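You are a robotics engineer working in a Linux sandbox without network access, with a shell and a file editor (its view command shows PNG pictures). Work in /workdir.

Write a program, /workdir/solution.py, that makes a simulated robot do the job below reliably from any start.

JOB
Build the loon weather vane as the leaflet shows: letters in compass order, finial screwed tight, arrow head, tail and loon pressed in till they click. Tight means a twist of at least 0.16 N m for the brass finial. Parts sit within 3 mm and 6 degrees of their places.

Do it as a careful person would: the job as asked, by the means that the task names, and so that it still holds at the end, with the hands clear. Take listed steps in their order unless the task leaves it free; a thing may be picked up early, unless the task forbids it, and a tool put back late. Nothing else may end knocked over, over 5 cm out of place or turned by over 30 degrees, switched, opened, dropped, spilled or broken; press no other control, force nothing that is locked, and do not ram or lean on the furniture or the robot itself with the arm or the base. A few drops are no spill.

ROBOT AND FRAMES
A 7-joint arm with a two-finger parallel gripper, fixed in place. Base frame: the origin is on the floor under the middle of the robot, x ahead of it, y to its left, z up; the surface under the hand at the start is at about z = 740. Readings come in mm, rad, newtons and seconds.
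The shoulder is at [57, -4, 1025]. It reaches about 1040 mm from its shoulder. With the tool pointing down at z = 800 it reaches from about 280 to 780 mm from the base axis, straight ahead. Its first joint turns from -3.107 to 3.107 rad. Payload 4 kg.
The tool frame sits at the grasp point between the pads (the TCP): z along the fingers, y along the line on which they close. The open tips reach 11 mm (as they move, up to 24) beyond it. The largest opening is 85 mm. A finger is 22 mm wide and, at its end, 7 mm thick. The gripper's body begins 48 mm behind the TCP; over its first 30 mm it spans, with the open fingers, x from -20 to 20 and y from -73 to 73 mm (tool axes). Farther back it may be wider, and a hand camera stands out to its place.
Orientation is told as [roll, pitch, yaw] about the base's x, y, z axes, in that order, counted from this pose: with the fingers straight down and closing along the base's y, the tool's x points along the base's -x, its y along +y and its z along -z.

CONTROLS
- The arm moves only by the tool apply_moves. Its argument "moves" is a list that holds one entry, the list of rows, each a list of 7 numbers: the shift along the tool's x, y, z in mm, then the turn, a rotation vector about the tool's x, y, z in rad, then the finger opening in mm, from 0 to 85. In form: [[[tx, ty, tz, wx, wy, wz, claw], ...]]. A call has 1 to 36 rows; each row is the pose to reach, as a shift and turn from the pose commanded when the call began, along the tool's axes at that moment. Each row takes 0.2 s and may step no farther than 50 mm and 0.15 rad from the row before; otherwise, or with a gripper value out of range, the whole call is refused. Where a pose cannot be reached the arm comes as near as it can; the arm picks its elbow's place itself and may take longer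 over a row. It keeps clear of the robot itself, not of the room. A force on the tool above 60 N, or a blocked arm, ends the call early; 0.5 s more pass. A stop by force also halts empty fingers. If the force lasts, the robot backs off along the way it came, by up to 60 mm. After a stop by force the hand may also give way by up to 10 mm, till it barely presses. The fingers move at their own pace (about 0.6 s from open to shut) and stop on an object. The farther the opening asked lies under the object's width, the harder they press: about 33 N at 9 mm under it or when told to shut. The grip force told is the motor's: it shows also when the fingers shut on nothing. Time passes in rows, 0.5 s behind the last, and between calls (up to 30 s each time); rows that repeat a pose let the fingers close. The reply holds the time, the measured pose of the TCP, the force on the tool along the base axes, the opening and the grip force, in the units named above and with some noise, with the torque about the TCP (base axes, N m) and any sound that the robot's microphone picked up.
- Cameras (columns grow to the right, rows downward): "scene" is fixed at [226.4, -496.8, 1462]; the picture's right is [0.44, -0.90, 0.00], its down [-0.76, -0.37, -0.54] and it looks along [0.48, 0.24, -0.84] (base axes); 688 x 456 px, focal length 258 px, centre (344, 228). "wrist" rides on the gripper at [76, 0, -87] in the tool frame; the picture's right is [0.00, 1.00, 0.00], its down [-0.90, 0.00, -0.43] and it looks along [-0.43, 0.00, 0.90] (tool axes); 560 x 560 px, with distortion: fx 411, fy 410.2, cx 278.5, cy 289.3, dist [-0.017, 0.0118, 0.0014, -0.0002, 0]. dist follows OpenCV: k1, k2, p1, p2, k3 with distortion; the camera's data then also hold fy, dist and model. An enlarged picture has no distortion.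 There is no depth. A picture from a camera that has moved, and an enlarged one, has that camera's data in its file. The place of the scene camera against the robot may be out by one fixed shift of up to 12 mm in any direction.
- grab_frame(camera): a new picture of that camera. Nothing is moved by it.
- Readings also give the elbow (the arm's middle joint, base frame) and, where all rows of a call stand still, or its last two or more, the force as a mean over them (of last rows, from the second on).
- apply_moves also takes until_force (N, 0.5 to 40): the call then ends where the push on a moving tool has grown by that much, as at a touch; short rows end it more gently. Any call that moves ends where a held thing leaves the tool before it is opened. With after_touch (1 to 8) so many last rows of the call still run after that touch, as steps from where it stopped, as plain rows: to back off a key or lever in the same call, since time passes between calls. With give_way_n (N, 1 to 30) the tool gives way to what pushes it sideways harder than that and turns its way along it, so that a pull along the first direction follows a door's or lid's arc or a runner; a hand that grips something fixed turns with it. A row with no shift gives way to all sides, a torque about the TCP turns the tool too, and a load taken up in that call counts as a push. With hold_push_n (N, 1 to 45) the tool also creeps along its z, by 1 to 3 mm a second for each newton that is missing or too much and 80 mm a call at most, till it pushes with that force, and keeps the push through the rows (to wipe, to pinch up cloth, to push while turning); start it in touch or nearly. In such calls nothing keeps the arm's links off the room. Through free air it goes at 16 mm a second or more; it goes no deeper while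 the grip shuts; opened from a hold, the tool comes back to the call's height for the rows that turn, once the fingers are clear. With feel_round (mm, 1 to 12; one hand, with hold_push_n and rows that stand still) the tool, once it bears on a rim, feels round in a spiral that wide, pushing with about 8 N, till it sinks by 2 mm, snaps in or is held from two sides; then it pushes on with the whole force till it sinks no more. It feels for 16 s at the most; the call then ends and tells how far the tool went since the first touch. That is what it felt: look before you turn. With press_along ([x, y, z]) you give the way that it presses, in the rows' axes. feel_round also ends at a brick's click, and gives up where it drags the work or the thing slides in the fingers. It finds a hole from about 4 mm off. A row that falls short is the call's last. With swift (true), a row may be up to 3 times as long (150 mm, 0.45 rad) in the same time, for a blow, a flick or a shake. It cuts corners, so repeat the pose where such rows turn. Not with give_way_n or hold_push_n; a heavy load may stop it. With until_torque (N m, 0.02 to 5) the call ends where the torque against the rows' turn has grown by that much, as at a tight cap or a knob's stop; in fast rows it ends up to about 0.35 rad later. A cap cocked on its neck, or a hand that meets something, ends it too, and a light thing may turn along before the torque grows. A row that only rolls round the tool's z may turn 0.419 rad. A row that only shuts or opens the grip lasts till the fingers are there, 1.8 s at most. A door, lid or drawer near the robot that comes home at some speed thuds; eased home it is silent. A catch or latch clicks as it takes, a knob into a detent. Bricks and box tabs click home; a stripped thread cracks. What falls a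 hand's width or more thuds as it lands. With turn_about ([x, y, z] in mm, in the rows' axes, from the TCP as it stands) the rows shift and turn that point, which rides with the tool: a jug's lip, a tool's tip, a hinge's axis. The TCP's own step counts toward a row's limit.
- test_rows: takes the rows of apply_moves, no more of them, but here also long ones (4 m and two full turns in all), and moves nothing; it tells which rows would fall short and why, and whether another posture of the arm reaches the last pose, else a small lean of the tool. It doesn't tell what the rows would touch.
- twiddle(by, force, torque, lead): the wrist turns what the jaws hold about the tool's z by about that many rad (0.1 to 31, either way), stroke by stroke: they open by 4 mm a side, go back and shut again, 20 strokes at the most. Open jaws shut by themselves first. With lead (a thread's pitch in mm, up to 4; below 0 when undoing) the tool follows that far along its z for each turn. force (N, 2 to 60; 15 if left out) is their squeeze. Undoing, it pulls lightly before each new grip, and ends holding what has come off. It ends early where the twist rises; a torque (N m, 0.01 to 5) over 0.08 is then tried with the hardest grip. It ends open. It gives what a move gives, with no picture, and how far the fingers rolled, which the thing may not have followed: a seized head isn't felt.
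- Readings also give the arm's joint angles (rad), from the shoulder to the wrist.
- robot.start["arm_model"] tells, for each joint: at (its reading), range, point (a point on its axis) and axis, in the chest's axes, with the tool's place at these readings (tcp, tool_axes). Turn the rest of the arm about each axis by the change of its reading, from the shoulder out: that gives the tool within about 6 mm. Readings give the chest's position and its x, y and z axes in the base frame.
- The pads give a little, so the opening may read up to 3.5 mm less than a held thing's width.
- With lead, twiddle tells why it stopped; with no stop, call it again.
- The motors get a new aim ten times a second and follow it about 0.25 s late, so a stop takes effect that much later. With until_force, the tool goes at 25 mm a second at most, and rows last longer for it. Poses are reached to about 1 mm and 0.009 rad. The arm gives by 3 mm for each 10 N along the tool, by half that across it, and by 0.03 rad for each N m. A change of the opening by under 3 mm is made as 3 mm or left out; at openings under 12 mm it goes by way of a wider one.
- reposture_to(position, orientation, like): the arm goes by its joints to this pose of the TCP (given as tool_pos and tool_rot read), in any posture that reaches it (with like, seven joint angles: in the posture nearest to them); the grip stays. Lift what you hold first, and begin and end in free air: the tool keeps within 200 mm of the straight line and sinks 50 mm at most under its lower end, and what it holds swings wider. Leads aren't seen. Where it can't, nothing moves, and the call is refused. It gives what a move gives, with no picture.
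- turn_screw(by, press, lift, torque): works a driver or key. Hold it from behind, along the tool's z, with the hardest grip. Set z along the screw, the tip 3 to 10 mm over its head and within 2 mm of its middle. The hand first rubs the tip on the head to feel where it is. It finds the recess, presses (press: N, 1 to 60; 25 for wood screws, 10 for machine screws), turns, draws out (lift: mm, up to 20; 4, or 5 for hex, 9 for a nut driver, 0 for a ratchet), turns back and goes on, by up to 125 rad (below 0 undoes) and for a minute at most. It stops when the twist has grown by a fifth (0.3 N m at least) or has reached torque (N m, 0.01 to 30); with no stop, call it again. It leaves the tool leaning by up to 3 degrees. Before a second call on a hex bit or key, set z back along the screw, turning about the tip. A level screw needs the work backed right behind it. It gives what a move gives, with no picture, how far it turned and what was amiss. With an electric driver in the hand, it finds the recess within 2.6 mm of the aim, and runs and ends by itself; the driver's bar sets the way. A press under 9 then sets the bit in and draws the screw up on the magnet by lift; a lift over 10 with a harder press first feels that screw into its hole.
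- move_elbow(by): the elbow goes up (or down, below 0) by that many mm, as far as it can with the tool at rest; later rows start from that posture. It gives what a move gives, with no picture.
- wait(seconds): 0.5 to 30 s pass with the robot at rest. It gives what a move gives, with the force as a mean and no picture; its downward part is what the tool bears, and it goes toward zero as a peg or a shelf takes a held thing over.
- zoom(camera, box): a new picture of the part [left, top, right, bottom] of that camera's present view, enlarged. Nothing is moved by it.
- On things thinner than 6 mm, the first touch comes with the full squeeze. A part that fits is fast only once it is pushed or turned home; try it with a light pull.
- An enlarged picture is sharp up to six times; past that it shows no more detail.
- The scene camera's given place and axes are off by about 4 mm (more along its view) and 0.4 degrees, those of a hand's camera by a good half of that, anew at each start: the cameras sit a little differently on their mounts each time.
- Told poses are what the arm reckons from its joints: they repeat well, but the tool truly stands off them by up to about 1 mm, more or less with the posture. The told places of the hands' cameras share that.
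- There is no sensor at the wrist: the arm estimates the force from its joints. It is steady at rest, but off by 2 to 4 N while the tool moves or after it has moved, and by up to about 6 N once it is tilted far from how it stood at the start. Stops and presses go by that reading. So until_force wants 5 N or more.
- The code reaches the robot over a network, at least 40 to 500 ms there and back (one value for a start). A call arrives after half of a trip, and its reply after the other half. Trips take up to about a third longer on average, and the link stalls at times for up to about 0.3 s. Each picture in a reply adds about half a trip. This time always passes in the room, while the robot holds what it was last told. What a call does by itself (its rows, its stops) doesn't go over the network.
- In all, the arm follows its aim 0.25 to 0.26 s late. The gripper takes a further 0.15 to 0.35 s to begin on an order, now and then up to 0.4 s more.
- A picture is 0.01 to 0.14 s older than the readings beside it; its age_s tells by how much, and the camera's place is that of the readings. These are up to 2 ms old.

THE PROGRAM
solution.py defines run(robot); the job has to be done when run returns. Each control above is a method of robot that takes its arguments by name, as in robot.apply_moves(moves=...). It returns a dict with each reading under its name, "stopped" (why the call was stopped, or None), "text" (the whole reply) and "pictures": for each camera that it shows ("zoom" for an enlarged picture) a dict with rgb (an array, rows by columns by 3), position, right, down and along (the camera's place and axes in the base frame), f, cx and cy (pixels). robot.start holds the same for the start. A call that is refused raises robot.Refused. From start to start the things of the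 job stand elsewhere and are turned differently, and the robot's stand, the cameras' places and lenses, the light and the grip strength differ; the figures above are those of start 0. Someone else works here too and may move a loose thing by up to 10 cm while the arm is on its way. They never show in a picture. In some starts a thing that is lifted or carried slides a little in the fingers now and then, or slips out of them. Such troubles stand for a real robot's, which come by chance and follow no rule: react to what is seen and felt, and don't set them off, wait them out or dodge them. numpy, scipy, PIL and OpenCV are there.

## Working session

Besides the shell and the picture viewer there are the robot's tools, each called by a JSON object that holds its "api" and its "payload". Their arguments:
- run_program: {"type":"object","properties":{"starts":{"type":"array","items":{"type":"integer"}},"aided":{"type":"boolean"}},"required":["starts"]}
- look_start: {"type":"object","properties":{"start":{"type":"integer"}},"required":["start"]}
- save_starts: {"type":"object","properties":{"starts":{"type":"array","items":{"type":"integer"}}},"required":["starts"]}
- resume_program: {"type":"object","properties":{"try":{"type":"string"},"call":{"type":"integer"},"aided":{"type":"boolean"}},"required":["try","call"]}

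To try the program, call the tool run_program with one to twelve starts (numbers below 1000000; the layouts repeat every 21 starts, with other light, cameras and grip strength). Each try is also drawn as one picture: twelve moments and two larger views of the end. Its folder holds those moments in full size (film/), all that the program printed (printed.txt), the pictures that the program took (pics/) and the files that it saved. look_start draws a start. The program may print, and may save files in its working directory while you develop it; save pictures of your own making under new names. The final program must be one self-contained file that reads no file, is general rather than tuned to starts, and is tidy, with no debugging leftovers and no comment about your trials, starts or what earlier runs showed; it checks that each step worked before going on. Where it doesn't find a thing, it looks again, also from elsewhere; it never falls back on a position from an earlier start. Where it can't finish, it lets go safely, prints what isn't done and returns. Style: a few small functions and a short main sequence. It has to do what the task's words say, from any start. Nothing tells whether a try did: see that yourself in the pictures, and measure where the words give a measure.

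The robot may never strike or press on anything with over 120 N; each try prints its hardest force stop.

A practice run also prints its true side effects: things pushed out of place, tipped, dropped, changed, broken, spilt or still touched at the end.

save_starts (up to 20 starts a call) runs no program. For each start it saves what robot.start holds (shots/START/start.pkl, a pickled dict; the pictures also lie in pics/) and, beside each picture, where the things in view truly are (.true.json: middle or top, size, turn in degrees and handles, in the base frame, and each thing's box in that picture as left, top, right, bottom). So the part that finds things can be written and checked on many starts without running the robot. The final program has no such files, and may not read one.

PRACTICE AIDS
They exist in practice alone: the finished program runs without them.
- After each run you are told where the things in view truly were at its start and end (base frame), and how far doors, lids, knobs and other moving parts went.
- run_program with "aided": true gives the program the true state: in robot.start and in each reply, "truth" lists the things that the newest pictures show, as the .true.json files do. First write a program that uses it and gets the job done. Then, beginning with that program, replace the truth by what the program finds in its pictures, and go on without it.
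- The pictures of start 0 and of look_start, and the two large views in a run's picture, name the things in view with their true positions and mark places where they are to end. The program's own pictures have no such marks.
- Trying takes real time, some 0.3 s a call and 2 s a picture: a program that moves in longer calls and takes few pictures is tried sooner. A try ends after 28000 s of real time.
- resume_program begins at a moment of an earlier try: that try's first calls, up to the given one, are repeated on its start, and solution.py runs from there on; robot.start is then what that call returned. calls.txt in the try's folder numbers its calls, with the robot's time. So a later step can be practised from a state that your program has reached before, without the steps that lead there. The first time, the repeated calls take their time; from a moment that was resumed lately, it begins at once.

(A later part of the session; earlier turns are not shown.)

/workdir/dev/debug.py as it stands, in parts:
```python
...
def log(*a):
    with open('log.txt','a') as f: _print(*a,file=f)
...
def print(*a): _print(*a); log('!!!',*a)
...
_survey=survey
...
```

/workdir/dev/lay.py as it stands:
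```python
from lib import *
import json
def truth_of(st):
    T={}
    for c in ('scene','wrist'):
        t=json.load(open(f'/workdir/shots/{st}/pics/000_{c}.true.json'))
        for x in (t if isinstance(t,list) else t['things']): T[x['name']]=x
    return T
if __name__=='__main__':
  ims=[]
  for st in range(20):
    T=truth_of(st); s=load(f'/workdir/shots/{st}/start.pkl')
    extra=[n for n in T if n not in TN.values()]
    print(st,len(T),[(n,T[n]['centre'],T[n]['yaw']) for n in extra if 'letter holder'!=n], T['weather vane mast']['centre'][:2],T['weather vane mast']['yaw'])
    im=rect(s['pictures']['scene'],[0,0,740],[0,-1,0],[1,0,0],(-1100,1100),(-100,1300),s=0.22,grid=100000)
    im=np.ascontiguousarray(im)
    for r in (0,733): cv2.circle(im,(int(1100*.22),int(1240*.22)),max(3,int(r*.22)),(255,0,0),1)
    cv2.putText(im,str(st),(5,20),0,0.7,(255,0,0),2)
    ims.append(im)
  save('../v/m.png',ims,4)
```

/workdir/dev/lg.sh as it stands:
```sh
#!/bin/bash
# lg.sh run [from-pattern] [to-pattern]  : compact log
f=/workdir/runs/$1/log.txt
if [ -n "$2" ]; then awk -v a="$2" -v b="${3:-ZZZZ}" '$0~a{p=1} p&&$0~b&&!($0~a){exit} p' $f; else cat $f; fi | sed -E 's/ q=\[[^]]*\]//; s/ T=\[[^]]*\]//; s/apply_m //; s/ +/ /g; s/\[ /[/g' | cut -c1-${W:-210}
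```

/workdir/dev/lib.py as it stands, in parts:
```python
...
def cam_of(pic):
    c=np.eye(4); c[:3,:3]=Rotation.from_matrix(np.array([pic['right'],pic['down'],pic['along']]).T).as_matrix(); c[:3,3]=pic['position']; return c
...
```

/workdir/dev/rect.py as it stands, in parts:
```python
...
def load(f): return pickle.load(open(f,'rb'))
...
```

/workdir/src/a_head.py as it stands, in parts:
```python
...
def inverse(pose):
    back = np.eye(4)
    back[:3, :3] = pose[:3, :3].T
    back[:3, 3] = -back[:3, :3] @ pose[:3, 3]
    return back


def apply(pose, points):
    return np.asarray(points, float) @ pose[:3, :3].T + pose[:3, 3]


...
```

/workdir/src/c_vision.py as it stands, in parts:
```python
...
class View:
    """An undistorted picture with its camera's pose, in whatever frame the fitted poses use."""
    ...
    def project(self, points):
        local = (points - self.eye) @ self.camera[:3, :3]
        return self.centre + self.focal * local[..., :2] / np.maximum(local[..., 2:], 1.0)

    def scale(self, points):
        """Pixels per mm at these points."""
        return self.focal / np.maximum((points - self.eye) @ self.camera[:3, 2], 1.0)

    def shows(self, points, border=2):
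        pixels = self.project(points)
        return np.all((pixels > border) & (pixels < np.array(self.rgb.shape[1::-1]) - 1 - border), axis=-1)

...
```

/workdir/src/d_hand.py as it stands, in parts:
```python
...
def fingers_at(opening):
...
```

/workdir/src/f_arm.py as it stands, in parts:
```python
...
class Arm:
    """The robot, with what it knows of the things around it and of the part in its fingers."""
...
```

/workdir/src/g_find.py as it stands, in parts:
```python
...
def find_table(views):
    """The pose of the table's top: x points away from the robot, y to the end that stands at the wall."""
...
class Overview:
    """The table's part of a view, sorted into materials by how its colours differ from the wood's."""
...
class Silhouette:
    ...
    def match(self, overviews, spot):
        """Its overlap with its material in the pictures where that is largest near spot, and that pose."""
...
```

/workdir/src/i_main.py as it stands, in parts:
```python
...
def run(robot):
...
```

```bash
cd /workdir; W=330 dev/lg.sh 022_start10 | sed -n '452,466p;574,583p' | cut -c1-330; sed -n '576,579p' runs/022_start10/log.txt | grep -o "q=\[.*" | cut -c1-300; grep -n "match small" runs/022_start10/log.txt | cut -c1-200 | head -12
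```

```text
 fit126 small ball q=0.88 d=[-0.13 0.06 -0.69] w=[-0.1 0.13 0.12] at=[516.29 -138.33 758.04] yaw=89.5 true=[516.0, -138.0, 758.0] -17.0 0
 SLID d=[-0.13 0.06 -0.69] w=[-0.1 0.13 0.12] belief=[-0.77 0.06 13.08]
#351 t=581 n=6 p=[516.3 -144.5 804.9] F=[-0.6 1.2 0.6] g=36.0/37.8 
 * in hand small ball [-1.07 0.66 13.07] tilt=0 yaw=-17.0 belief=[-0.77 0.06 13.08]
#352 t=583 n=14 p=[516.1 -145. 917.6] F=[-1.2 0.4 0.9] g=0.0/30.2 stopped in row 4: the held thing left the tool; the commanded pose is now the measured one {'stopped in row 4': 'the held thing left the tool; the commanded pose is now the measured one'}
 * in hand small ball [-114.89 52.29 117.32] tilt=60 yaw=96.0 belief=[-0.77 0.06 13.08]
 * moved tail [512.0, -224.0, 776.0] -135.0 0 -> [515.0, -228.0, 776.0] -145.0 0
!!! Setback: the small ball slipped out of the fingers
#353 t=585 n=10 p=[515.4 -145. 1159.9] F=[-1.5 1.4 1.2] g=0.0/30.7 
 * moved small ball [562.0, -181.0, 758.0] 48.0 91 -> [562.0, -182.0, 758.0] 54.0 89
 fit127 small ball q=0.21 d=[0.97 0.15 -0.08] w=[0.03 0. -0. ] at=[669.14 -126.08 868.89] yaw=-26.9 true=[562.0, -182.0, 758.0] 54.0 89
#355 t=591 n=18 p=[575.7 -49.1 992. ] F=[-1.7 1.7 0.2] g=0.0/30.8 
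 fit128 small ball q=0.21 d=[0.35 2.14 -0.92] w=[0. 0.02 -0. ] at=[668.52 -124.1 868.05] yaw=-26.9 true=[562.0, -181.0, 758.0] 51.0 90
#357 t=594 n=10 p=[645.6 -6.2 990.9] F=[-0.4 0.1 0.6] g=0.0/30.1 
 fit129 small ball q=0.19 d=[-0.71 -2.06 2.52] w=[-0. 0.01 -0. ] at=[667.46 -128.29 871.49] yaw=-26.9 true=[562.0, -181.0, 758.0] 51.0 90
 fit154 tail q=0.78 d=[0.31 -0.16 0. ] w=[-0. -0. 1.51] at=[514.01 -227.76 776. ] yaw=-144.5 true=[515.0, -228.0, 776.0] -145.0 0
 fit155 tail q=0.29 d=[3.42 0.6 -0. ] w=[0. 0. -2.28] at=[516.85 -225.31 776. ] yaw=31.7 true=[515.0, -228.0, 776.0] -145.0 0
#513 t=815 n=7 p=[368.6 -199.9 927.4] F=[-0.4 0.4 0.8] g=0.0/30.7 
 fit156 loon q=0.63 d=[0.6 -0.15 0. ] w=[-0. -0. -0.53] at=[430.18 -304.67 804.5 ] yaw=-135.0 true=[431.0, -305.0, 804.0] -135.0 0
 fit157 loon q=0.27 d=[1.04 0.17 -0. ] w=[-0. -0. -0.27] at=[431.32 -303.49 804.5 ] yaw=45.2 true=[431.0, -305.0, 804.0] -135.0 0
#515 t=819 n=28 p=[422.5 -362.4 972.9] F=[-0.3 -1.1 -0.7] g=0.0/31.0 {'out of reach, approached as far as the arm can': 'row 13 (row 13: joint 1 at its end (1 is at the shoulder); short by 6.0 mm and 0.07 rad)'}
!!! Setback: the arm stopped on its way
#516 t=820 n=9 p=[421.6 -360.9 1014.6] F=[0.8 0.5 0.9] g=0.0/31.1 {'out of reach, approached as far as the arm can': 'row 2 (row 2: joint 1 at its end (1 is at the shoulder); short by 21.0 mm and 0.0 rad)'}
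#517 t=821 move_el n=0 {'by': 200} p=[421.6 -360.9 1015.1] F=[0.3 0.5 0.7] g=0.0/30.2 {'out of reach, approached as far as the arm can': 'row 1'}
#518 t=822 wait n=0 {'seconds': 0.5} p=[421.6 -360.9 1014.9] F=[0.2 0.5 0.6] g=0.0/30.5 
q=[-2.75 -0.18 -2.27  2.33  0.5   0.31  2.09]   
q=[-3.06 -0.99 -1.59  1.44 -0.74  1.35  1.91]   {'out of reach, approached as far as the arm can': 'row 13 (row 13: joint 1 at its end (1 is at the shoulder); short by 6.0 mm and 0.07 rad)'}
22:  match small ball [(0.46, [447.0, -198.0, 757.0], -1), (0.13, [522.0, 6.0, 758.0], 1), (0.09, [505.0, -224.0, 758.0], 0)]
414:  match small ball [(0.47, [516.0, -138.0, 758.0], 0)]
476:  match small ball [(0.54, [561.0, -181.0, 759.0], 50), (0.54, [561.0, -181.0, 759.0], -130), (0.22, [561.0, -181.0, 757.0], -1)]
511:  match small ball [(0.45, [561.0, -181.0, 759.0], -129), (0.44, [561.0, -181.0, 759.0], 51), (0.21, [563.0, -182.0, 757.0], -1)]
552:  match small ball [(0.45, [561.0, -181.0, 759.0], -132), (0.45, [561.0, -181.0, 759.0], 48), (0.31, [561.0, -181.0, 757.0], -1)]
599:  match small ball [(0.49, [561.0, -182.0, 759.0], -131), (0.49, [561.0, -182.0, 759.0], 49), (0.28, [562.0, -180.0, 757.0], -1)]
645:  match small ball [(0.47, [560.0, -182.0, 759.0], -130), (0.46, [560.0, -182.0, 759.0], 50), (0.23, [562.0, -182.0, 757.0], 1)]
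690:  match small ball [(0.47, [561.0, -182.0, 759.0], -129), (0.47, [561.0, -182.0, 759.0], 51), (0.23, [563.0, -183.0, 758.0], 0)]
726:  match small ball [(0.38, [561.0, -182.0, 759.0], 50), (0.38, [561.0, -182.0, 759.0], -130), (0.24, [562.0, -183.0, 758.0], -1)]
771:  match small ball [(0.53, [562.0, -181.0, 759.0], -129), (0.53, [562.0, -181.0, 759.0], 51), (0.22, [561.0, -181.0, 757.0], 2)]
810:  match small ball [(0.43, [561.0, -182.0, 759.0], 50), (0.43, [561.0, -182.0, 759.0], -130), (0.19, [561.0, -180.0, 758.0], -2)]
855:  match small ball [(0.55, [561.0, -181.0, 759.0], -129), (0.54, [561.0, -181.0, 759.0], 51), (0.21, [561.0, -180.0, 757.0], 0)]
```

View /workdir/runs/022_start10/film.png

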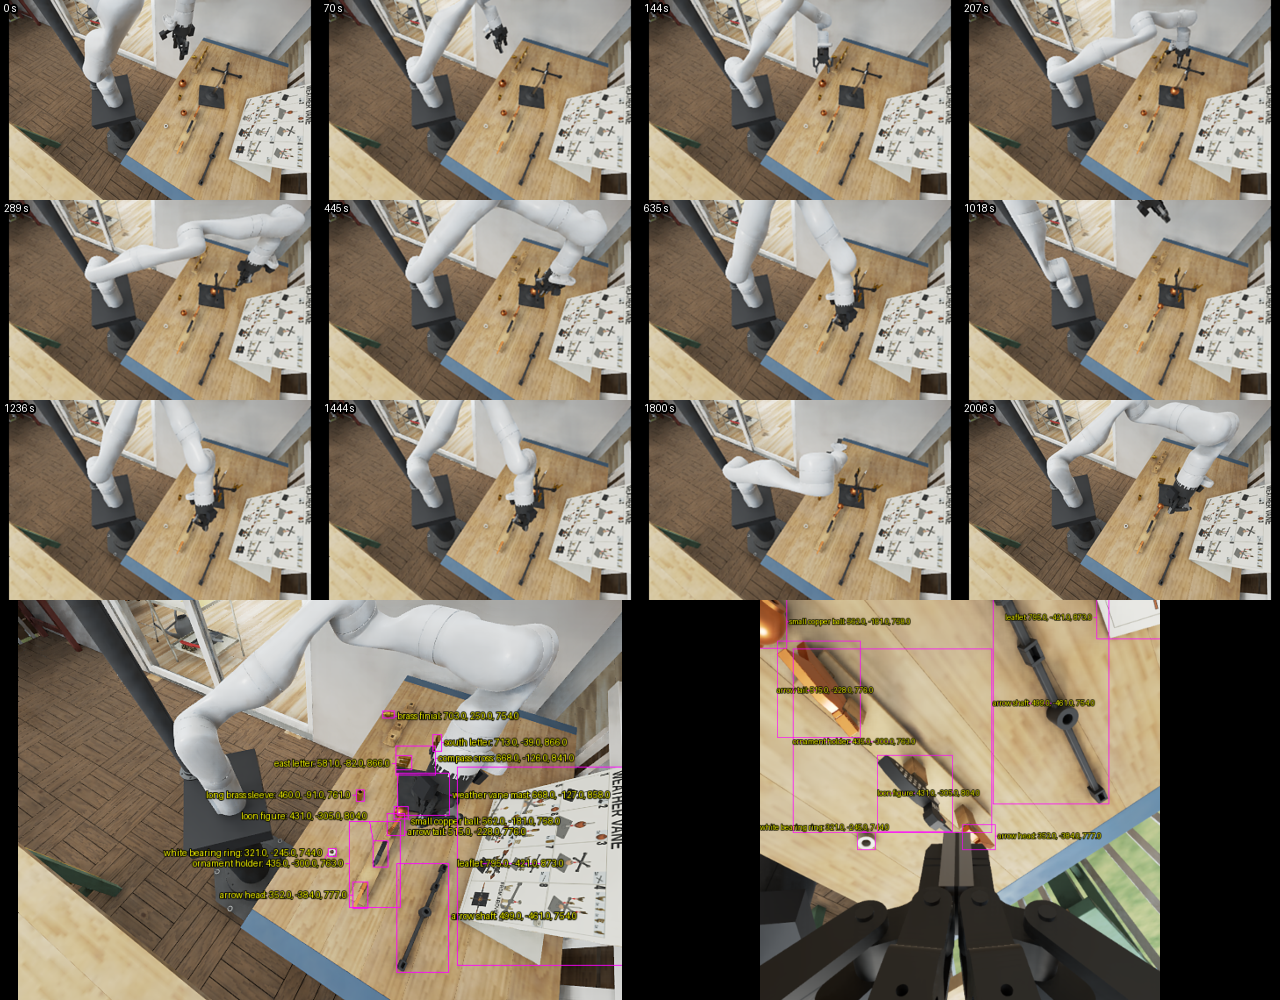

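```bash
cd /workdir; cat src/c_vision.py
```

```text
# ---------------------------------------------------------------- fitting shapes to pictures

class View:
    """An undistorted picture with its camera's pose, in whatever frame the fitted poses use."""

    def __init__(self, rgb, camera, focal, centre):
        self.rgb, self.camera, self.focal, self.centre = rgb, camera, focal, np.array(centre)
        self.eye = camera[:3, 3]
        self.screens, self.focus, self.depth = np.empty((0, 3, 3)), self.eye, np.inf

    def tone(self):
        return cv2.GaussianBlur(np.log(self.rgb.astype(np.float32) + 20), (0, 0), 1.0)

    def project(self, points):
        local = (points - self.eye) @ self.camera[:3, :3]
        return self.centre + self.focal * local[..., :2] / np.maximum(local[..., 2:], 1.0)

    def scale(self, points):
        """Pixels per mm at these points."""
        return self.focal / np.maximum((points - self.eye) @ self.camera[:3, 2], 1.0)

    def shows(self, points, border=2):
        pixels = self.project(points)
        return np.all((pixels > border) & (pixels < np.array(self.rgb.shape[1::-1]) - 1 - border), axis=-1)

    def on_level(self, pixels, z):
        rays = np.concatenate([(pixels - self.centre) / self.focal, np.ones_like(pixels[..., :1])], -1)
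        rays = rays @ self.camera[:3, :3].T
        return self.eye + rays * (z - self.eye[2]) / rays[..., 2:]


def sample(image, pixels):
    pixels = pixels.astype(np.float32)
    return cv2.remap(image, pixels[..., 0], pixels[..., 1], cv2.INTER_LINEAR, borderMode=cv2.BORDER_REPLICATE)


def hidden(view, points, triangles):
    """Which points lie behind one of the triangles."""
    pixels, spots = view.project(triangles), view.project(points)
    corners = triangles[np.all((pixels.max(1) > spots.min(0)) & (pixels.min(1) < spots.max(0)), axis=1)] - view.eye
    corners = corners[np.abs(np.linalg.det(corners)) > 1e-3]
    rays = points - view.eye
    rays = rays - 0.6 * unit(rays)
    weights = (np.linalg.inv(corners.transpose(0, 2, 1)).reshape(-1, 3) @ rays.T).reshape(-1, 3, len(points))
    return ((weights.min(1) > 1e-7) & (weights.sum(1) > 1)).any(0)


def outline(shape, pose, view, count=500):
    """Points on the shape's outlines and sharp edges that the view shows, and their directions, in its frame."""
    a, b, left, right = shape.edges.transpose(1, 0, 2)
    sight = apply(inverse(pose), view.eye) - a
    front = np.sum(left * sight, 1) > 0, np.sum(right * sight, 1) > 0
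    keep = (front[0] != front[1]) | (front[0] & (np.sum(left * right, 1) < 0.8))
    a, b = a[keep], b[keep]
    lengths = np.linalg.norm(view.project(apply(pose, b)) - view.project(apply(pose, a)), axis=1)
    ends = np.cumsum(lengths)
    along = (np.arange(6 * count) + 0.5) * ends[-1] / (6 * count)
    index = np.searchsorted(ends, along)
    points = b[index] - (b - a)[index] * ((ends[index] - along) / lengths[index])[:, None]
    placed = apply(pose, points)
    shown = np.flatnonzero(view.shows(placed, 6) & (np.linalg.norm(placed - view.focus, axis=1) < view.depth))
    shown = shown[::len(shown) // count + 1]
    if len(shown):
        screens = np.concatenate([apply(pose, shape.triangles), view.screens])
        shown = shown[~hidden(view, placed[shown], screens)]
    return points[shown], unit(b - a)[index[shown]]


def across_edges(view, pose, points, directions):
    """The pixels of edge points and the picture's directions across the edges."""
    pixels = view.project(apply(pose, points))
    along = unit(view.project(apply(pose, points + 0.1 * directions)) - pixels)
    return pixels, along[:, ::-1] * [1, -1]


def contrast(view, pixels, normals, reach):
    """The change of colour across each edge, for each whole pixel from -reach to reach."""
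    steps = np.arange(-reach - 1, reach + 2)[None, :, None] * normals[:, None]
    sideways = (normals[:, ::-1] * [1, -1])[:, None]
    tone = sum(sample(view.tone, pixels[:, None] + steps + k * sideways) for k in (-1.5, 0, 1.5)) / 3
    return np.linalg.norm(tone[:, 2:] - tone[:, :-2], axis=-1)


def nearest_edges(view, pixels, normals, reach):
    """How far off the nearest clear edge lies for each point, in pixels, and how clear it is."""
    size = int(np.ceil(reach)) + 1
    change = contrast(view, pixels, normals, size)
    before, here, after = change[:, :-2], change[:, 1:-1], change[:, 2:]
    offsets = np.arange(1 - size, size) + (after - before) / (2 * np.maximum(2 * here - before - after, 1e-6))
    peaks = (here >= before) & (here > after)
    clarity = np.where(peaks, here / (here + 0.12) * np.exp(-(np.clip(offsets, -99, 99) / reach) ** 2), 0)
    best = np.arange(len(pixels)), clarity.argmax(1)
    return np.where(peaks, offsets, 0)[best], np.where(peaks & (here > 0.035), here / (here + 0.12), 0)[best]


class Tracing:
    """A shape's edges just where one picture shows them; those that run across the picture count most."""

    def __init__(self, shape, pose, view):
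        points, directions = outline(shape, pose, view)
        pixels, normals = across_edges(view, pose, points, directions)
        scales, camera = view.scale(apply(pose, points)), inverse(pose) @ view.camera
        offsets, clarity = nearest_edges(view, pixels, normals, 0.7 * scales.mean())
        points = points + (normals * (offsets / scales)[:, None]) @ camera[:3, :2].T
        lengths = 0.1 * directions * (0.25 + np.abs(normals[:, 1:])) * (clarity[:, None] > 0.3)
        sights = unit(camera[:3, 3] - points)
        self.edges = np.stack([points - lengths, points + lengths, sights, -sights], 1)
        self.triangles, self.middle, self.radius = np.empty((0, 3, 3)), shape.middle, shape.radius


def nudged(pose, frame, vector):
    """The pose shifted and turned by a twist that is given in this frame."""
    return frame @ twist(vector) @ inverse(frame) @ pose


def edge_motion(view, points, normals, frame):
    """How each edge moves across itself in the picture for the six parts of a twist in the frame."""
    axes = frame[:3, :3].T
    steps = [*axes, *(np.cross(axis, points - frame[:3, 3]) for axis in axes)]
    pixels = view.project(points)
    return np.stack([np.sum((view.project(points + 1e-4 * step) - pixels) * normals, 1) for step in steps], 1) / 1e-4


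def rough_fit(shape, pose, views, spread, frame):
    """The few poses within +-spread at which most edges find an edge in the pictures, each with its votes."""
    edges = [(view, *outline(shape, pose, view, 300)) for view in views]
    edges = [(view, *across_edges(view, pose, points, directions), apply(pose, points))
             for view, points, directions in edges if len(points) > 4]
    if not edges:
        return [(0.0, pose)]
    lever = np.linalg.norm(np.concatenate([points for *_, points in edges]) - frame[:3, 3], axis=1).max()
    levers, grain = np.array([1, 1, 1, lever, lever, lever]), 0.35
    while np.prod(2 * np.round(spread * levers / grain) + 1) > 12000:
        grain *= 1.1
    counts = np.round(spread * levers / grain)
    grid = np.array(list(itertools.product(*[np.arange(-n, n + 1) * grain / l for n, l in zip(counts, levers)])))
    votes = []
    for view, pixels, normals, points in edges:
        moves = edge_motion(view, points, normals, frame).astype(np.float32) @ grid.T.astype(np.float32)
        reach = int(np.abs(moves).max()) + 2
        change = contrast(view, pixels, normals, reach)
        width = 2 * int(0.5 * grain * view.scale(frame[:3, 3])) + 3
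        clarity = cv2.dilate(change ** 2 / (change ** 2 + 0.01), np.ones((1, width)))
        votes.append(np.take_along_axis(clarity, (moves + reach + 0.5).astype(int), 1))
    votes = np.concatenate(votes).mean(0) * (1 - 0.02 * np.sum((grid / np.maximum(spread, 1e-9)) ** 2, 1))
    peaks = []
    while len(peaks) < 5 and votes.max() > 0:
        best = grid[votes.argmax()]
        peaks.append((votes.max(), nudged(pose, frame, best)))
        votes[np.abs((grid - best) * levers).max(1) < max(1.5 * grain, 1.0)] = 0
    return peaks or [(0.0, pose)]


def fine_fit(shape, pose, views, spread, frame):
    """Draws the shape onto the pictures' edges; gives the pose and how well its edges are borne out, 0 to 1."""
    stiffness = np.diag(1 / np.maximum(spread, 1e-6) ** 2)
    total, found = np.zeros(6), [np.zeros(1)]
    for reach in (1.2, 0.8, 0.5, 0.35):
        edges = [(view, *outline(shape, pose, view)) for view in views]
        for _ in range(2):
            normal, pull, found = stiffness.copy(), -stiffness @ total, [np.zeros(1)]
            for view, points, directions in edges:
                if len(points) < 5:
                    continue
                scale = view.scale(apply(pose, points.mean(0)))
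                width = max(reach * scale, 1.5)
                pixels, normals = across_edges(view, pose, points, directions)
                offsets, clarity = nearest_edges(view, pixels, normals, width)
                motion = edge_motion(view, apply(pose, points), normals, frame)
                weights = clarity / (1 + (2 * offsets / width) ** 2) ** 2 / scale ** 2 * 300 / max(len(points), 100)
                normal += motion.T @ (motion * weights[:, None])
                pull += motion.T @ (weights * offsets)
                found.append(np.minimum(clarity / 0.6, 1) * np.exp(-(offsets / width) ** 2))
            step = np.linalg.solve(normal, pull)
            pose, total = nudged(pose, frame, step), total + step
    return pose, np.concatenate(found).mean()


def fit(shape, pose, views, spread, frame=None, tries=5):
    """Searches within +-spread, the limits of a twist in the frame; gives the best pose and its fine score."""
    frame = shift(*apply(pose, shape.middle)) if frame is None else frame
    spread, step = np.array(spread, float), 0.26 if shape.radius < 100 else 0.13
    near = np.r_[spread[:3], np.minimum(spread[3:], step / 2)]
    search = near * (near * [1, 1, 1, *[min(shape.radius, 60)] * 3] > 1)
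    counts = np.ceil(np.round((spread - near)[3:] / step, 3))
    peaks = [(votes * (1 - 0.1 * min(np.linalg.norm(start), 0.7)), peak)
             for start in itertools.product(*[np.arange(-count, count + 1) * step for count in counts])
             for votes, peak in rough_fit(shape, nudged(pose, frame, (0, 0, 0, *start)), views, search, frame)]
    peaks.sort(key=lambda peak: -peak[0])
    fits = [fine_fit(shape, peak, views, near, frame) for votes, peak in peaks[:tries] if votes >= 0.8 * peaks[0][0]]
    return max(fits, key=lambda result: result[1])
```

```bash
cd /workdir; cat > dev/q.py <<'E'
import re,sys,numpy as np
for r in sys.argv[1:]:
    Q=[];N=[]
    for l in open(f'/workdir/runs/{r}/log.txt'):
        m=re.match(r'#(\d+) .* q=\[([^]]*)\]',l)
        if m: Q.append(np.array(m[2].split(),float)); N.append(int(m[1]))
    Q=np.array(Q); print(r,len(Q),'|q3| pct',np.percentile(abs(Q[:,2]),[50,80,90,97,100]).round(2),'q1 range',Q[:,0].min(),Q[:,0].max(),'q2<0.15:',(Q[:,1]<.15).mean().round(2))
    big=abs(Q[:,2])>1.0; print('   ',[(N[i],Q[i,:3].round(1).tolist()) for i in range(len(Q)) if big[i] and not big[i-1]][:9])
E
python dev/q.py 022_start0 022_start1 022_start9 022_start10; grep -c move_el runs/022_start9/log.txt; grep -c repost runs/022_start*/log.txt
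```

```text
022_start0 266 |q3| pct [0.25 0.42 0.49 0.58 1.44] q1 range -1.29 0.92 q2<0.15: 0.2
    [(3, [-0.6, 0.6, -1.4])]
022_start1 350 |q3| pct [0.29 0.42 0.49 0.57 1.43] q1 range -1.32 1.74 q2<0.15: 0.08
    [(502, [0.2, 1.0, 1.4])]
022_start9 319 |q3| pct [0.22 0.38 0.42 0.67 1.57] q1 range -2.14 0.88 q2<0.15: 0.03
    [(3, [0.9, 0.5, 1.6]), (70, [-0.8, 0.4, 1.0]), (87, [-1.2, 1.0, -1.1])]
022_start10 504 |q3| pct [0.54 2.21 2.58 2.67 3.06] q1 range -3.06 2.84 q2<0.15: 0.49
    [(27, [-1.5, -0.3, -1.1]), (491, [-1.4, -0.5, -1.1]), (554, [-1.4, -0.5, -1.1]), (738, [1.9, -0.9, 1.9]), (890, [-1.5, -0.5, -1.1]), (965, [-0.8, 1.2, -1.1]), (1007, [-1.5, -0.5, -1.1]), (1120, [-1.7, -0.2, -1.3]), (1145, [-0.8, 1.2, -1.0])]
13
runs/022_start0/log.txt:0
runs/022_start1/log.txt:0
runs/022_start10/log.txt:0
runs/022_start9/log.txt:0
```

```bash
cd /workdir; cat dev/s4.py; cat dev/sv.py | head -30; ls runs/022_start0/pics | sed -n '1,6p'; ls runs/022_start0/pics | wc -l; grep -n "^#" runs/022_start0/log.txt | sed -n '1,200p' | awk '$1+0>136 && $1+0<215' | cut -c1-80
```

```text
from sv import *
import sys
for st in map(int,sys.argv[1:]) if sys.argv[1:] else STARTS:
    V,T,d=tiles_of(st); t0=time.time()
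    table=find_table(V); O=[o for o in (Overview(v,table) for v in V) if o.wood>0.03]
    P=find_parts(O,table,{"leaflet": [turn("z", yaw_of(table) - PI / 2)], "mast": [np.eye(4)]},.04)
    P.update(find_parts(O,table,{n:rests(n,False) for n in ORDER},.15)); out=[]
    for n in ('mast',)+ORDER:
        if n not in P: out.append(n+' MISSING'); continue
        c=[m for m in ('NESW' if n in 'NESW' else [n]) if TN[m] in T]
        if not c: continue
        e=min(np.linalg.norm(middle_of(n,P[n])-T[TN[m]]['centre']) for m in c)
        dy=np.degrees(wrap(yaw_of(P[n])-np.radians(T[TN[n]]['yaw']))) if n in('shaft','tail','head','loon') else 0
        if e>4 or abs(dy)>5: out.append(f'{n} e={e:.0f} dy={dy:.0f}')
    L=inverse(table)@P['leaflet'] if 'leaflet' in P else np.eye(4)
    print(st,out,L[:2,3].round(),round(np.degrees(yaw_of(L))),f'{time.time()-t0:.0f}s',flush=True)
from lay import *
def mosaic(v,k):
    T=[View(cv2.imdecode(t[0],1),np.eye(4),t[1],(t[2]-.5,t[3]-.5)) for t in v['tiles']]; n=int(len(T)**.5)
    # equalise exposure from the seams
    A=[np.r_[np.ones(n*n)]*.1]; b=[np.zeros(3)]
    L=[np.log(t.rgb.astype(np.float32)+1) for t in T]
    for i in range(n):
        for j in range(n):
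            a=i*n+j
            if j+1<n: r=np.zeros(n*n); r[a]=1; r[a+1]=-1; A.append(r); b.append(np.median(L[a+1][:,0]-L[a][:,-1],0))
            if i+1<n: r=np.zeros(n*n); r[a]=1; r[a+n]=-1; A.append(r); b.append(np.median(L[a+n][0]-L[a][-1],0))
    g=np.exp(np.linalg.lstsq(np.array(A),np.array(b),rcond=None)[0])
    f=T[4].focal; c=T[4].centre+560; N=560*n
    u=np.stack(np.meshgrid(np.arange(N),np.arange(N)),-1); ray=(u-c)/f
    im=np.zeros((N,N,3),np.float32); best=np.full((N,N),-1e9)
    for t,gg in zip(T,g):
        px=t.centre+t.focal*ray; m=np.minimum(px,559-px).min(-1); ok=m>best
        im[ok]=(sample(t.rgb,px)*gg)[ok]; best=np.maximum(best,m)
    return np.clip(im,0,255).astype(np.uint8),f,c
def survey_of(st,k=1):
    f=sorted(glob.glob(f'/workdir/runs/*_start{st}/survey.pkl'))[-1]; cache=f[:-4]+'_m.pk'
    if not os.path.exists(cache):
        d=pickle.load(open(f,'rb'))
        for v in d['views']: v['m']=mosaic(v,3); del v['tiles']
        pickle.dump(d,open(cache,'wb'))
    d=pickle.load(open(cache,'rb')); V=[]
    for v in d['views']:
        im,f_,c=v['m']; s=k/3
        if s!=1: im=cv2.resize(im,None,fx=s,fy=s,interpolation=cv2.INTER_AREA)
        w=View(im,v['camera'],f_*s,(c+.5)*s-.5); w.screens=apply(v['tool'],fingers_at(85).triangles); w.hand=[apply(v['tool'],g) for g in fingers_at(85).groups]; V.append(w)
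000_scene.json
000_scene.png
000_wrist.json
000_wrist.png
001_zoom.json
001_zoom.png
1140
137:#109 t=217 apply_m n=14  p=[ 637.6  151.1 1158.4] F=[ 0.2 -0.7  1. ] T=[-0.0
139:#110 t=221 apply_m n=16  p=[ 415.7  202.  1190.3] F=[ 0.9 -0.6  1.1] T=[-0.0
140:#119 t=225 apply_m n=9  p=[ 439.8    0.2 1190.1] F=[ 1.5 -1.   0. ] T=[0.14 
141:#129 t=230 apply_m n=9  p=[ 415.6 -201.5 1189.1] F=[ 1.7 -0.2  0.7] T=[-0.1 
142:#139 t=235 apply_m n=9  p=[ 405.2 -390.  1189.9] F=[3.  0.4 0.4] T=[-0.1   0
162:#148 t=271 apply_m n=19  p=[522.3  -7.  903.8] F=[ 1.3 -1.7  0.1] T=[ 0.    
169:#150 t=275 apply_m n=11  p=[512.9 130.8 904.3] F=[-0.7 -0.9 -0.7] T=[-0.19  
176:#152 t=278 apply_m n=6  p=[509.  203.5 904.1] F=[-0.6 -1.1 -1.2] T=[-0.11  0
183:#154 t=288 apply_m n=36  p=[ 548.1 -542.6  874.3] F=[ 0.6 -1.3  0.7] T=[0.1 
184:#155 t=288 apply_m n=1  p=[ 548.  -542.7  874.5] F=[ 0.5 -1.3  0.7] T=[0.1  
187:#157 t=298 apply_m n=36  p=[391.9 147.3 994.3] F=[-0.5 -1.4  0.6] T=[ 0.04 -
188:#158 t=299 apply_m n=6  p=[392.4 148.2 900.3] F=[ 0.1 -1.6  1.8] T=[-0.05 -0
191:#160 t=308 apply_m n=36  p=[ 376.  -394.3  899.1] F=[ 1.1 -0.2  0.8] T=[-0.0
194:#162 t=311 apply_m n=7  p=[ 364.  -508.   927.5] F=[ 0.8 -0.7  0.6] T=[0.14 
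197:#164 t=314 apply_m n=7  p=[ 361.  -550.   901.4] F=[ 1.4 -1.2  1.2] T=[0.09 
198:#165 t=315 move_el n=0 {'by': 200} p=[ 360.8 -550.1  901.6] F=[ 1.8 -0.4  0.
199:#166 t=316 wait n=0 {'seconds': 0.5} p=[ 361.  -550.   901.3] F=[ 2.1 -0.6  
204:#168 t=322 apply_m n=24  p=[ 317.5 -451.8 1189.6] F=[ 3.  -0.2  1.5] T=[ 0. 
205:#175 t=326 apply_m n=8  p=[ 341.8 -295.7 1189.8] F=[ 2.  -1.3  1.2] T=[-0.01
206:#184 t=331 apply_m n=9  p=[ 419.7 -119.9 1190. ] F=[ 1.2 -1.   0.8] T=[0.19 
207:#194 t=336 apply_m n=10  p=[ 414.2  135.2 1190.6] F=[ 1.1 -1.   1.7] T=[0.12
```

```bash
cd /workdir; ls runs/022_start0/pics | grep -E "^1(0[5-9]|1[0-2])" | tr '\n' ' '; cat runs/022_start0/pics/110_zoom.json | tr -d '\n ' | cut -c1-600; echo; sed -n '108,114p' runs/022_start0/calls.txt | cut -c1-160; sed -n 30,50p dev/sv.py; cat dev/lib.py; ls runs/022_start0/*.pkl | grep state | xargs -n1 basename | tr '\n' ' '
```

```text
106_zoom.json 106_zoom.png 108_zoom.json 108_zoom.png 
108 213.1 s zoom
109 217.0 s apply_moves
110 220.9 s apply_moves
111 221.1 s zoom
112 221.3 s zoom
113 221.6 s zoom
114 221.9 s zoom
        w=View(im,v['camera'],f_*s,(c+.5)*s-.5); w.screens=apply(v['tool'],fingers_at(85).triangles); w.hand=[apply(v['tool'],g) for g in fingers_at(85).groups]; V.append(w)
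    T=truth_of(st); T.update(d['truth'])
    return V,T,d
STARTS=sorted({int(f.split('start')[1].split('/')[0]) for f in glob.glob('/workdir/runs/*/survey.pkl')})
def tiles_of(st):
    f=sorted(glob.glob(f'/workdir/runs/*_start{st}/survey.pkl'))[-1]; d=pickle.load(open(f,'rb')); V=[]
    for v in d['views']:
        for t in v['tiles']:
            w=View(cv2.imdecode(t[0],1),v['camera'],t[1],(t[2]-.5,t[3]-.5)); w.screens=apply(v['tool'],fingers_at(85).triangles); V.append(w)
    T=truth_of(st); T.update(d['truth'])
    return V,T,d
import pickle,glob,os,time
for f in sorted(glob.glob('/workdir/src/[a-y]_*.py')): exec(compile(open(f).read(),f,'exec'))
from rect import load,save,rect
def cam_of(pic):
    c=np.eye(4); c[:3,:3]=Rotation.from_matrix(np.array([pic['right'],pic['down'],pic['along']]).T).as_matrix(); c[:3,3]=pic['position']; return c
def view_of(d,corr=np.eye(4)):
    pic=d['pic']; return View(pic['rgb'],cam_of(pic)@corr,pic['f'],(pic['cx']-0.5,pic['cy']-0.5))
TN={'mast':'weather vane mast','large ball':'large copper ball','cross':'compass cross','N':'north letter','E':'east letter','S':'south letter','W':'west letter','small ball':'small copper ball','sleeve':'long brass sleeve','shaft':'arrow shaft','ring':'white bearing ring','finial':'brass finial','tail':'arrow tail','loon':'loon figure','head':'arrow head'}
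def true_pose(truth,n,flip=1):
    t=truth[TN[n]]; R=turn('z',np.radians(t['yaw']))
    if t['tilt']>60: R=R@(turn('y',PI/2) if n=='finial' else turn('x',flip*PI/2))
    elif n=='head': R=R@turn('y',np.radians(t['tilt']))
    return shift(*t['centre'])@R@shift(*-SHAPES[n].middle)
def overlay(view,shape,pose,k=1,gain=1.2,img=None):
    im=(255*(view.rgb/255.)**(1/gain)).astype(np.uint8) if img is None else img
    if k!=1 and img is None: im=cv2.resize(im,None,fx=k,fy=k,interpolation=cv2.INTER_CUBIC)
    im=np.ascontiguousarray(im)
    p,_=outline(shape,pose,view,1200)
    for u in (view.project(apply(pose,p))+0.5)*k-0.5: cv2.circle(im,tuple(np.round(u*8).astype(int)),5,(0,255,0),-1,cv2.LINE_AA,3)
    return im
np.set_printoptions(precision=3,suppress=True,linewidth=170)
state_103_cross.pkl state_109_survey.pkl state_167_survey.pkl state_217_survey.pkl state_273_cross.pkl state_300_W.pkl state_327_S.pkl state_353_E.pkl state_380_N.pkl state_381_survey.pkl state_432_survey.pkl state_481_survey.pkl state_529_N.pkl state_535_survey.pkl state_586_survey.pkl state_5_survey.pkl state_636_survey.pkl state_67_largeball.pkl state_685_N.pkl state_691_survey.pkl state_741_survey.pkl state_789_survey.pkl state_833_N.pkl cat: runs/022_start0/pics/110_zoom.json: No such file or directory
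```

```bash
cd /workdir; ls runs/022_start0/pics | grep png | sed -n '60,75p' | tr '\n' ' '; ls runs/022_start0/pics | grep png | tail -2;  cat runs/022_start0/pics/108_zoom.json | tr -d '\n ' | cut -c1-500; echo; grep -c zoom runs/022_start0/calls.txt; cat dev/rect.py | head -12
```

```text
130_zoom.png 131_zoom.png 132_zoom.png 133_zoom.png 134_zoom.png 136_zoom.png 137_zoom.png 138_zoom.png 140_zoom.png 141_zoom.png 142_zoom.png 143_zoom.png 144_zoom.png 145_zoom.png 146_zoom.png 147_zoom.png 880_zoom.png
882_zoom.png
{"position":[607.1,-156.7,1134.2],"right":[-0.991,-0.1335,-0.0087],"down":[-0.1155,0.887,-0.4472],"along":[0.0673,-0.4422,-0.8944],"f":788.1,"cx":283.2,"cy":106.3,"age_s":0.028}

568
import pickle,numpy as np,cv2
def load(f): return pickle.load(open(f,'rb'))
def proj(pic,P):
    d=P-pic['position']; z=d@pic['along']
    return np.stack([pic['cx']+pic['f']*(d@pic['right'])/z, pic['cy']+pic.get('fy',pic['f'])*(d@pic['down'])/z],-1)
def rect(pic,o,u,v,xr,yr,s=10,grid=5,gain=1.):
    xs=np.arange(xr[0],xr[1],1/s); ys=np.arange(yr[1],yr[0],-1/s)
    X,Y=np.meshgrid(xs,ys); P=np.array(o)+X[...,None]*np.array(u)+Y[...,None]*np.array(v)
    m=proj(pic,P).astype(np.float32)-0.5
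    im=cv2.remap(pic['rgb'],m[...,0],m[...,1],cv2.INTER_CUBIC)
    im=(255*(im/255.)**(1/gain)).astype(np.uint8)
    ov=im.copy()
```

```bash
cd /workdir/dev; cat > ov.py <<'E'
# views of a run's surveys, for offline use
exec(open("/workdir/dev/lib.py").read())
import json,sys,re
def surveys(run): return sorted(int(os.path.basename(f).split('_')[1]) for f in glob.glob(f'/workdir/runs/{run}/state_*_survey.pkl'))
def run_views(run,call):
    d=f'/workdir/runs/{run}'; S=load(f'{d}/state_{call}_survey.pkl'); st=int(run.split('start')[1])
    class R: start=load(f'/workdir/shots/{st}/start.pkl')
    told=Arm(R).mount
    calls=[l.split() for l in open(d+'/calls.txt') if l[0].isdigit()]; zs=[int(c[0]) for c in calls if c[3]=='zoom']
    pics=sorted(glob.glob(d+'/pics/*_zoom.png'),key=lambda f:int(os.path.basename(f).split('_')[0])); assert len(pics)==len(zs)
    V=[]; eyes=[]
    for c,f in zip(zs,pics):
        if c<=call: continue
        j=json.load(open(f[:-3]+'json'))
        if j['position'] not in eyes: eyes.append(j['position'])
        if j['position'][2]<1150 or abs(j['f']/S['lens']['f']-3)>.05: break
        tool=cam_of(j)@inverse(told); v=View(cv2.imread(f)[...,::-1].copy(),tool@S['mount'],j['f'],(j['cx']-.5,j['cy']-.5))
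        v.screens=apply(tool,fingers_at(85 if call<10 else 20).triangles); V.append(v)
    return V,S
def crops(O,points,mat,size=60):
    rows=[]
    for p in points:
        row=[]
        for o in O:
            if o.view.shows(np.array(p,float),5):
                u=o.view.project(np.array(p,float)); h=int(size*o.view.scale(np.array(p,float))/2)
                m=np.dstack([o.materials[mat],o.glare,1-o.open])*255
                row.append(np.concatenate([cv2.resize(cv2.getRectSubPix(i.astype(np.uint8),(2*h,2*h),tuple(u)),(130,130)) for i in (o.view.rgb,m)],1))
        rows.append(np.concatenate((row+[np.zeros((130,260,3),np.uint8)]*4)[:4],1))
    return np.concatenate(rows)
if __name__=='__main__':
    out=[]
    for call in (109,167):
        V,S=run_views('022_start0',call); print(len(V)); table=find_table(V); O=[o for o in (Overview(v,table) for v in V) if o.wood>.03]
        out+=[crops(O,[(397,62,780),(401,-8,780)],'brass',90),crops(O,[(472,-619,777)],'copper',110)]
    cv2.imwrite('/tmp/m.png',np.concatenate(out)[...,::-1])
E
python ov.py
```

```text
34
32
```

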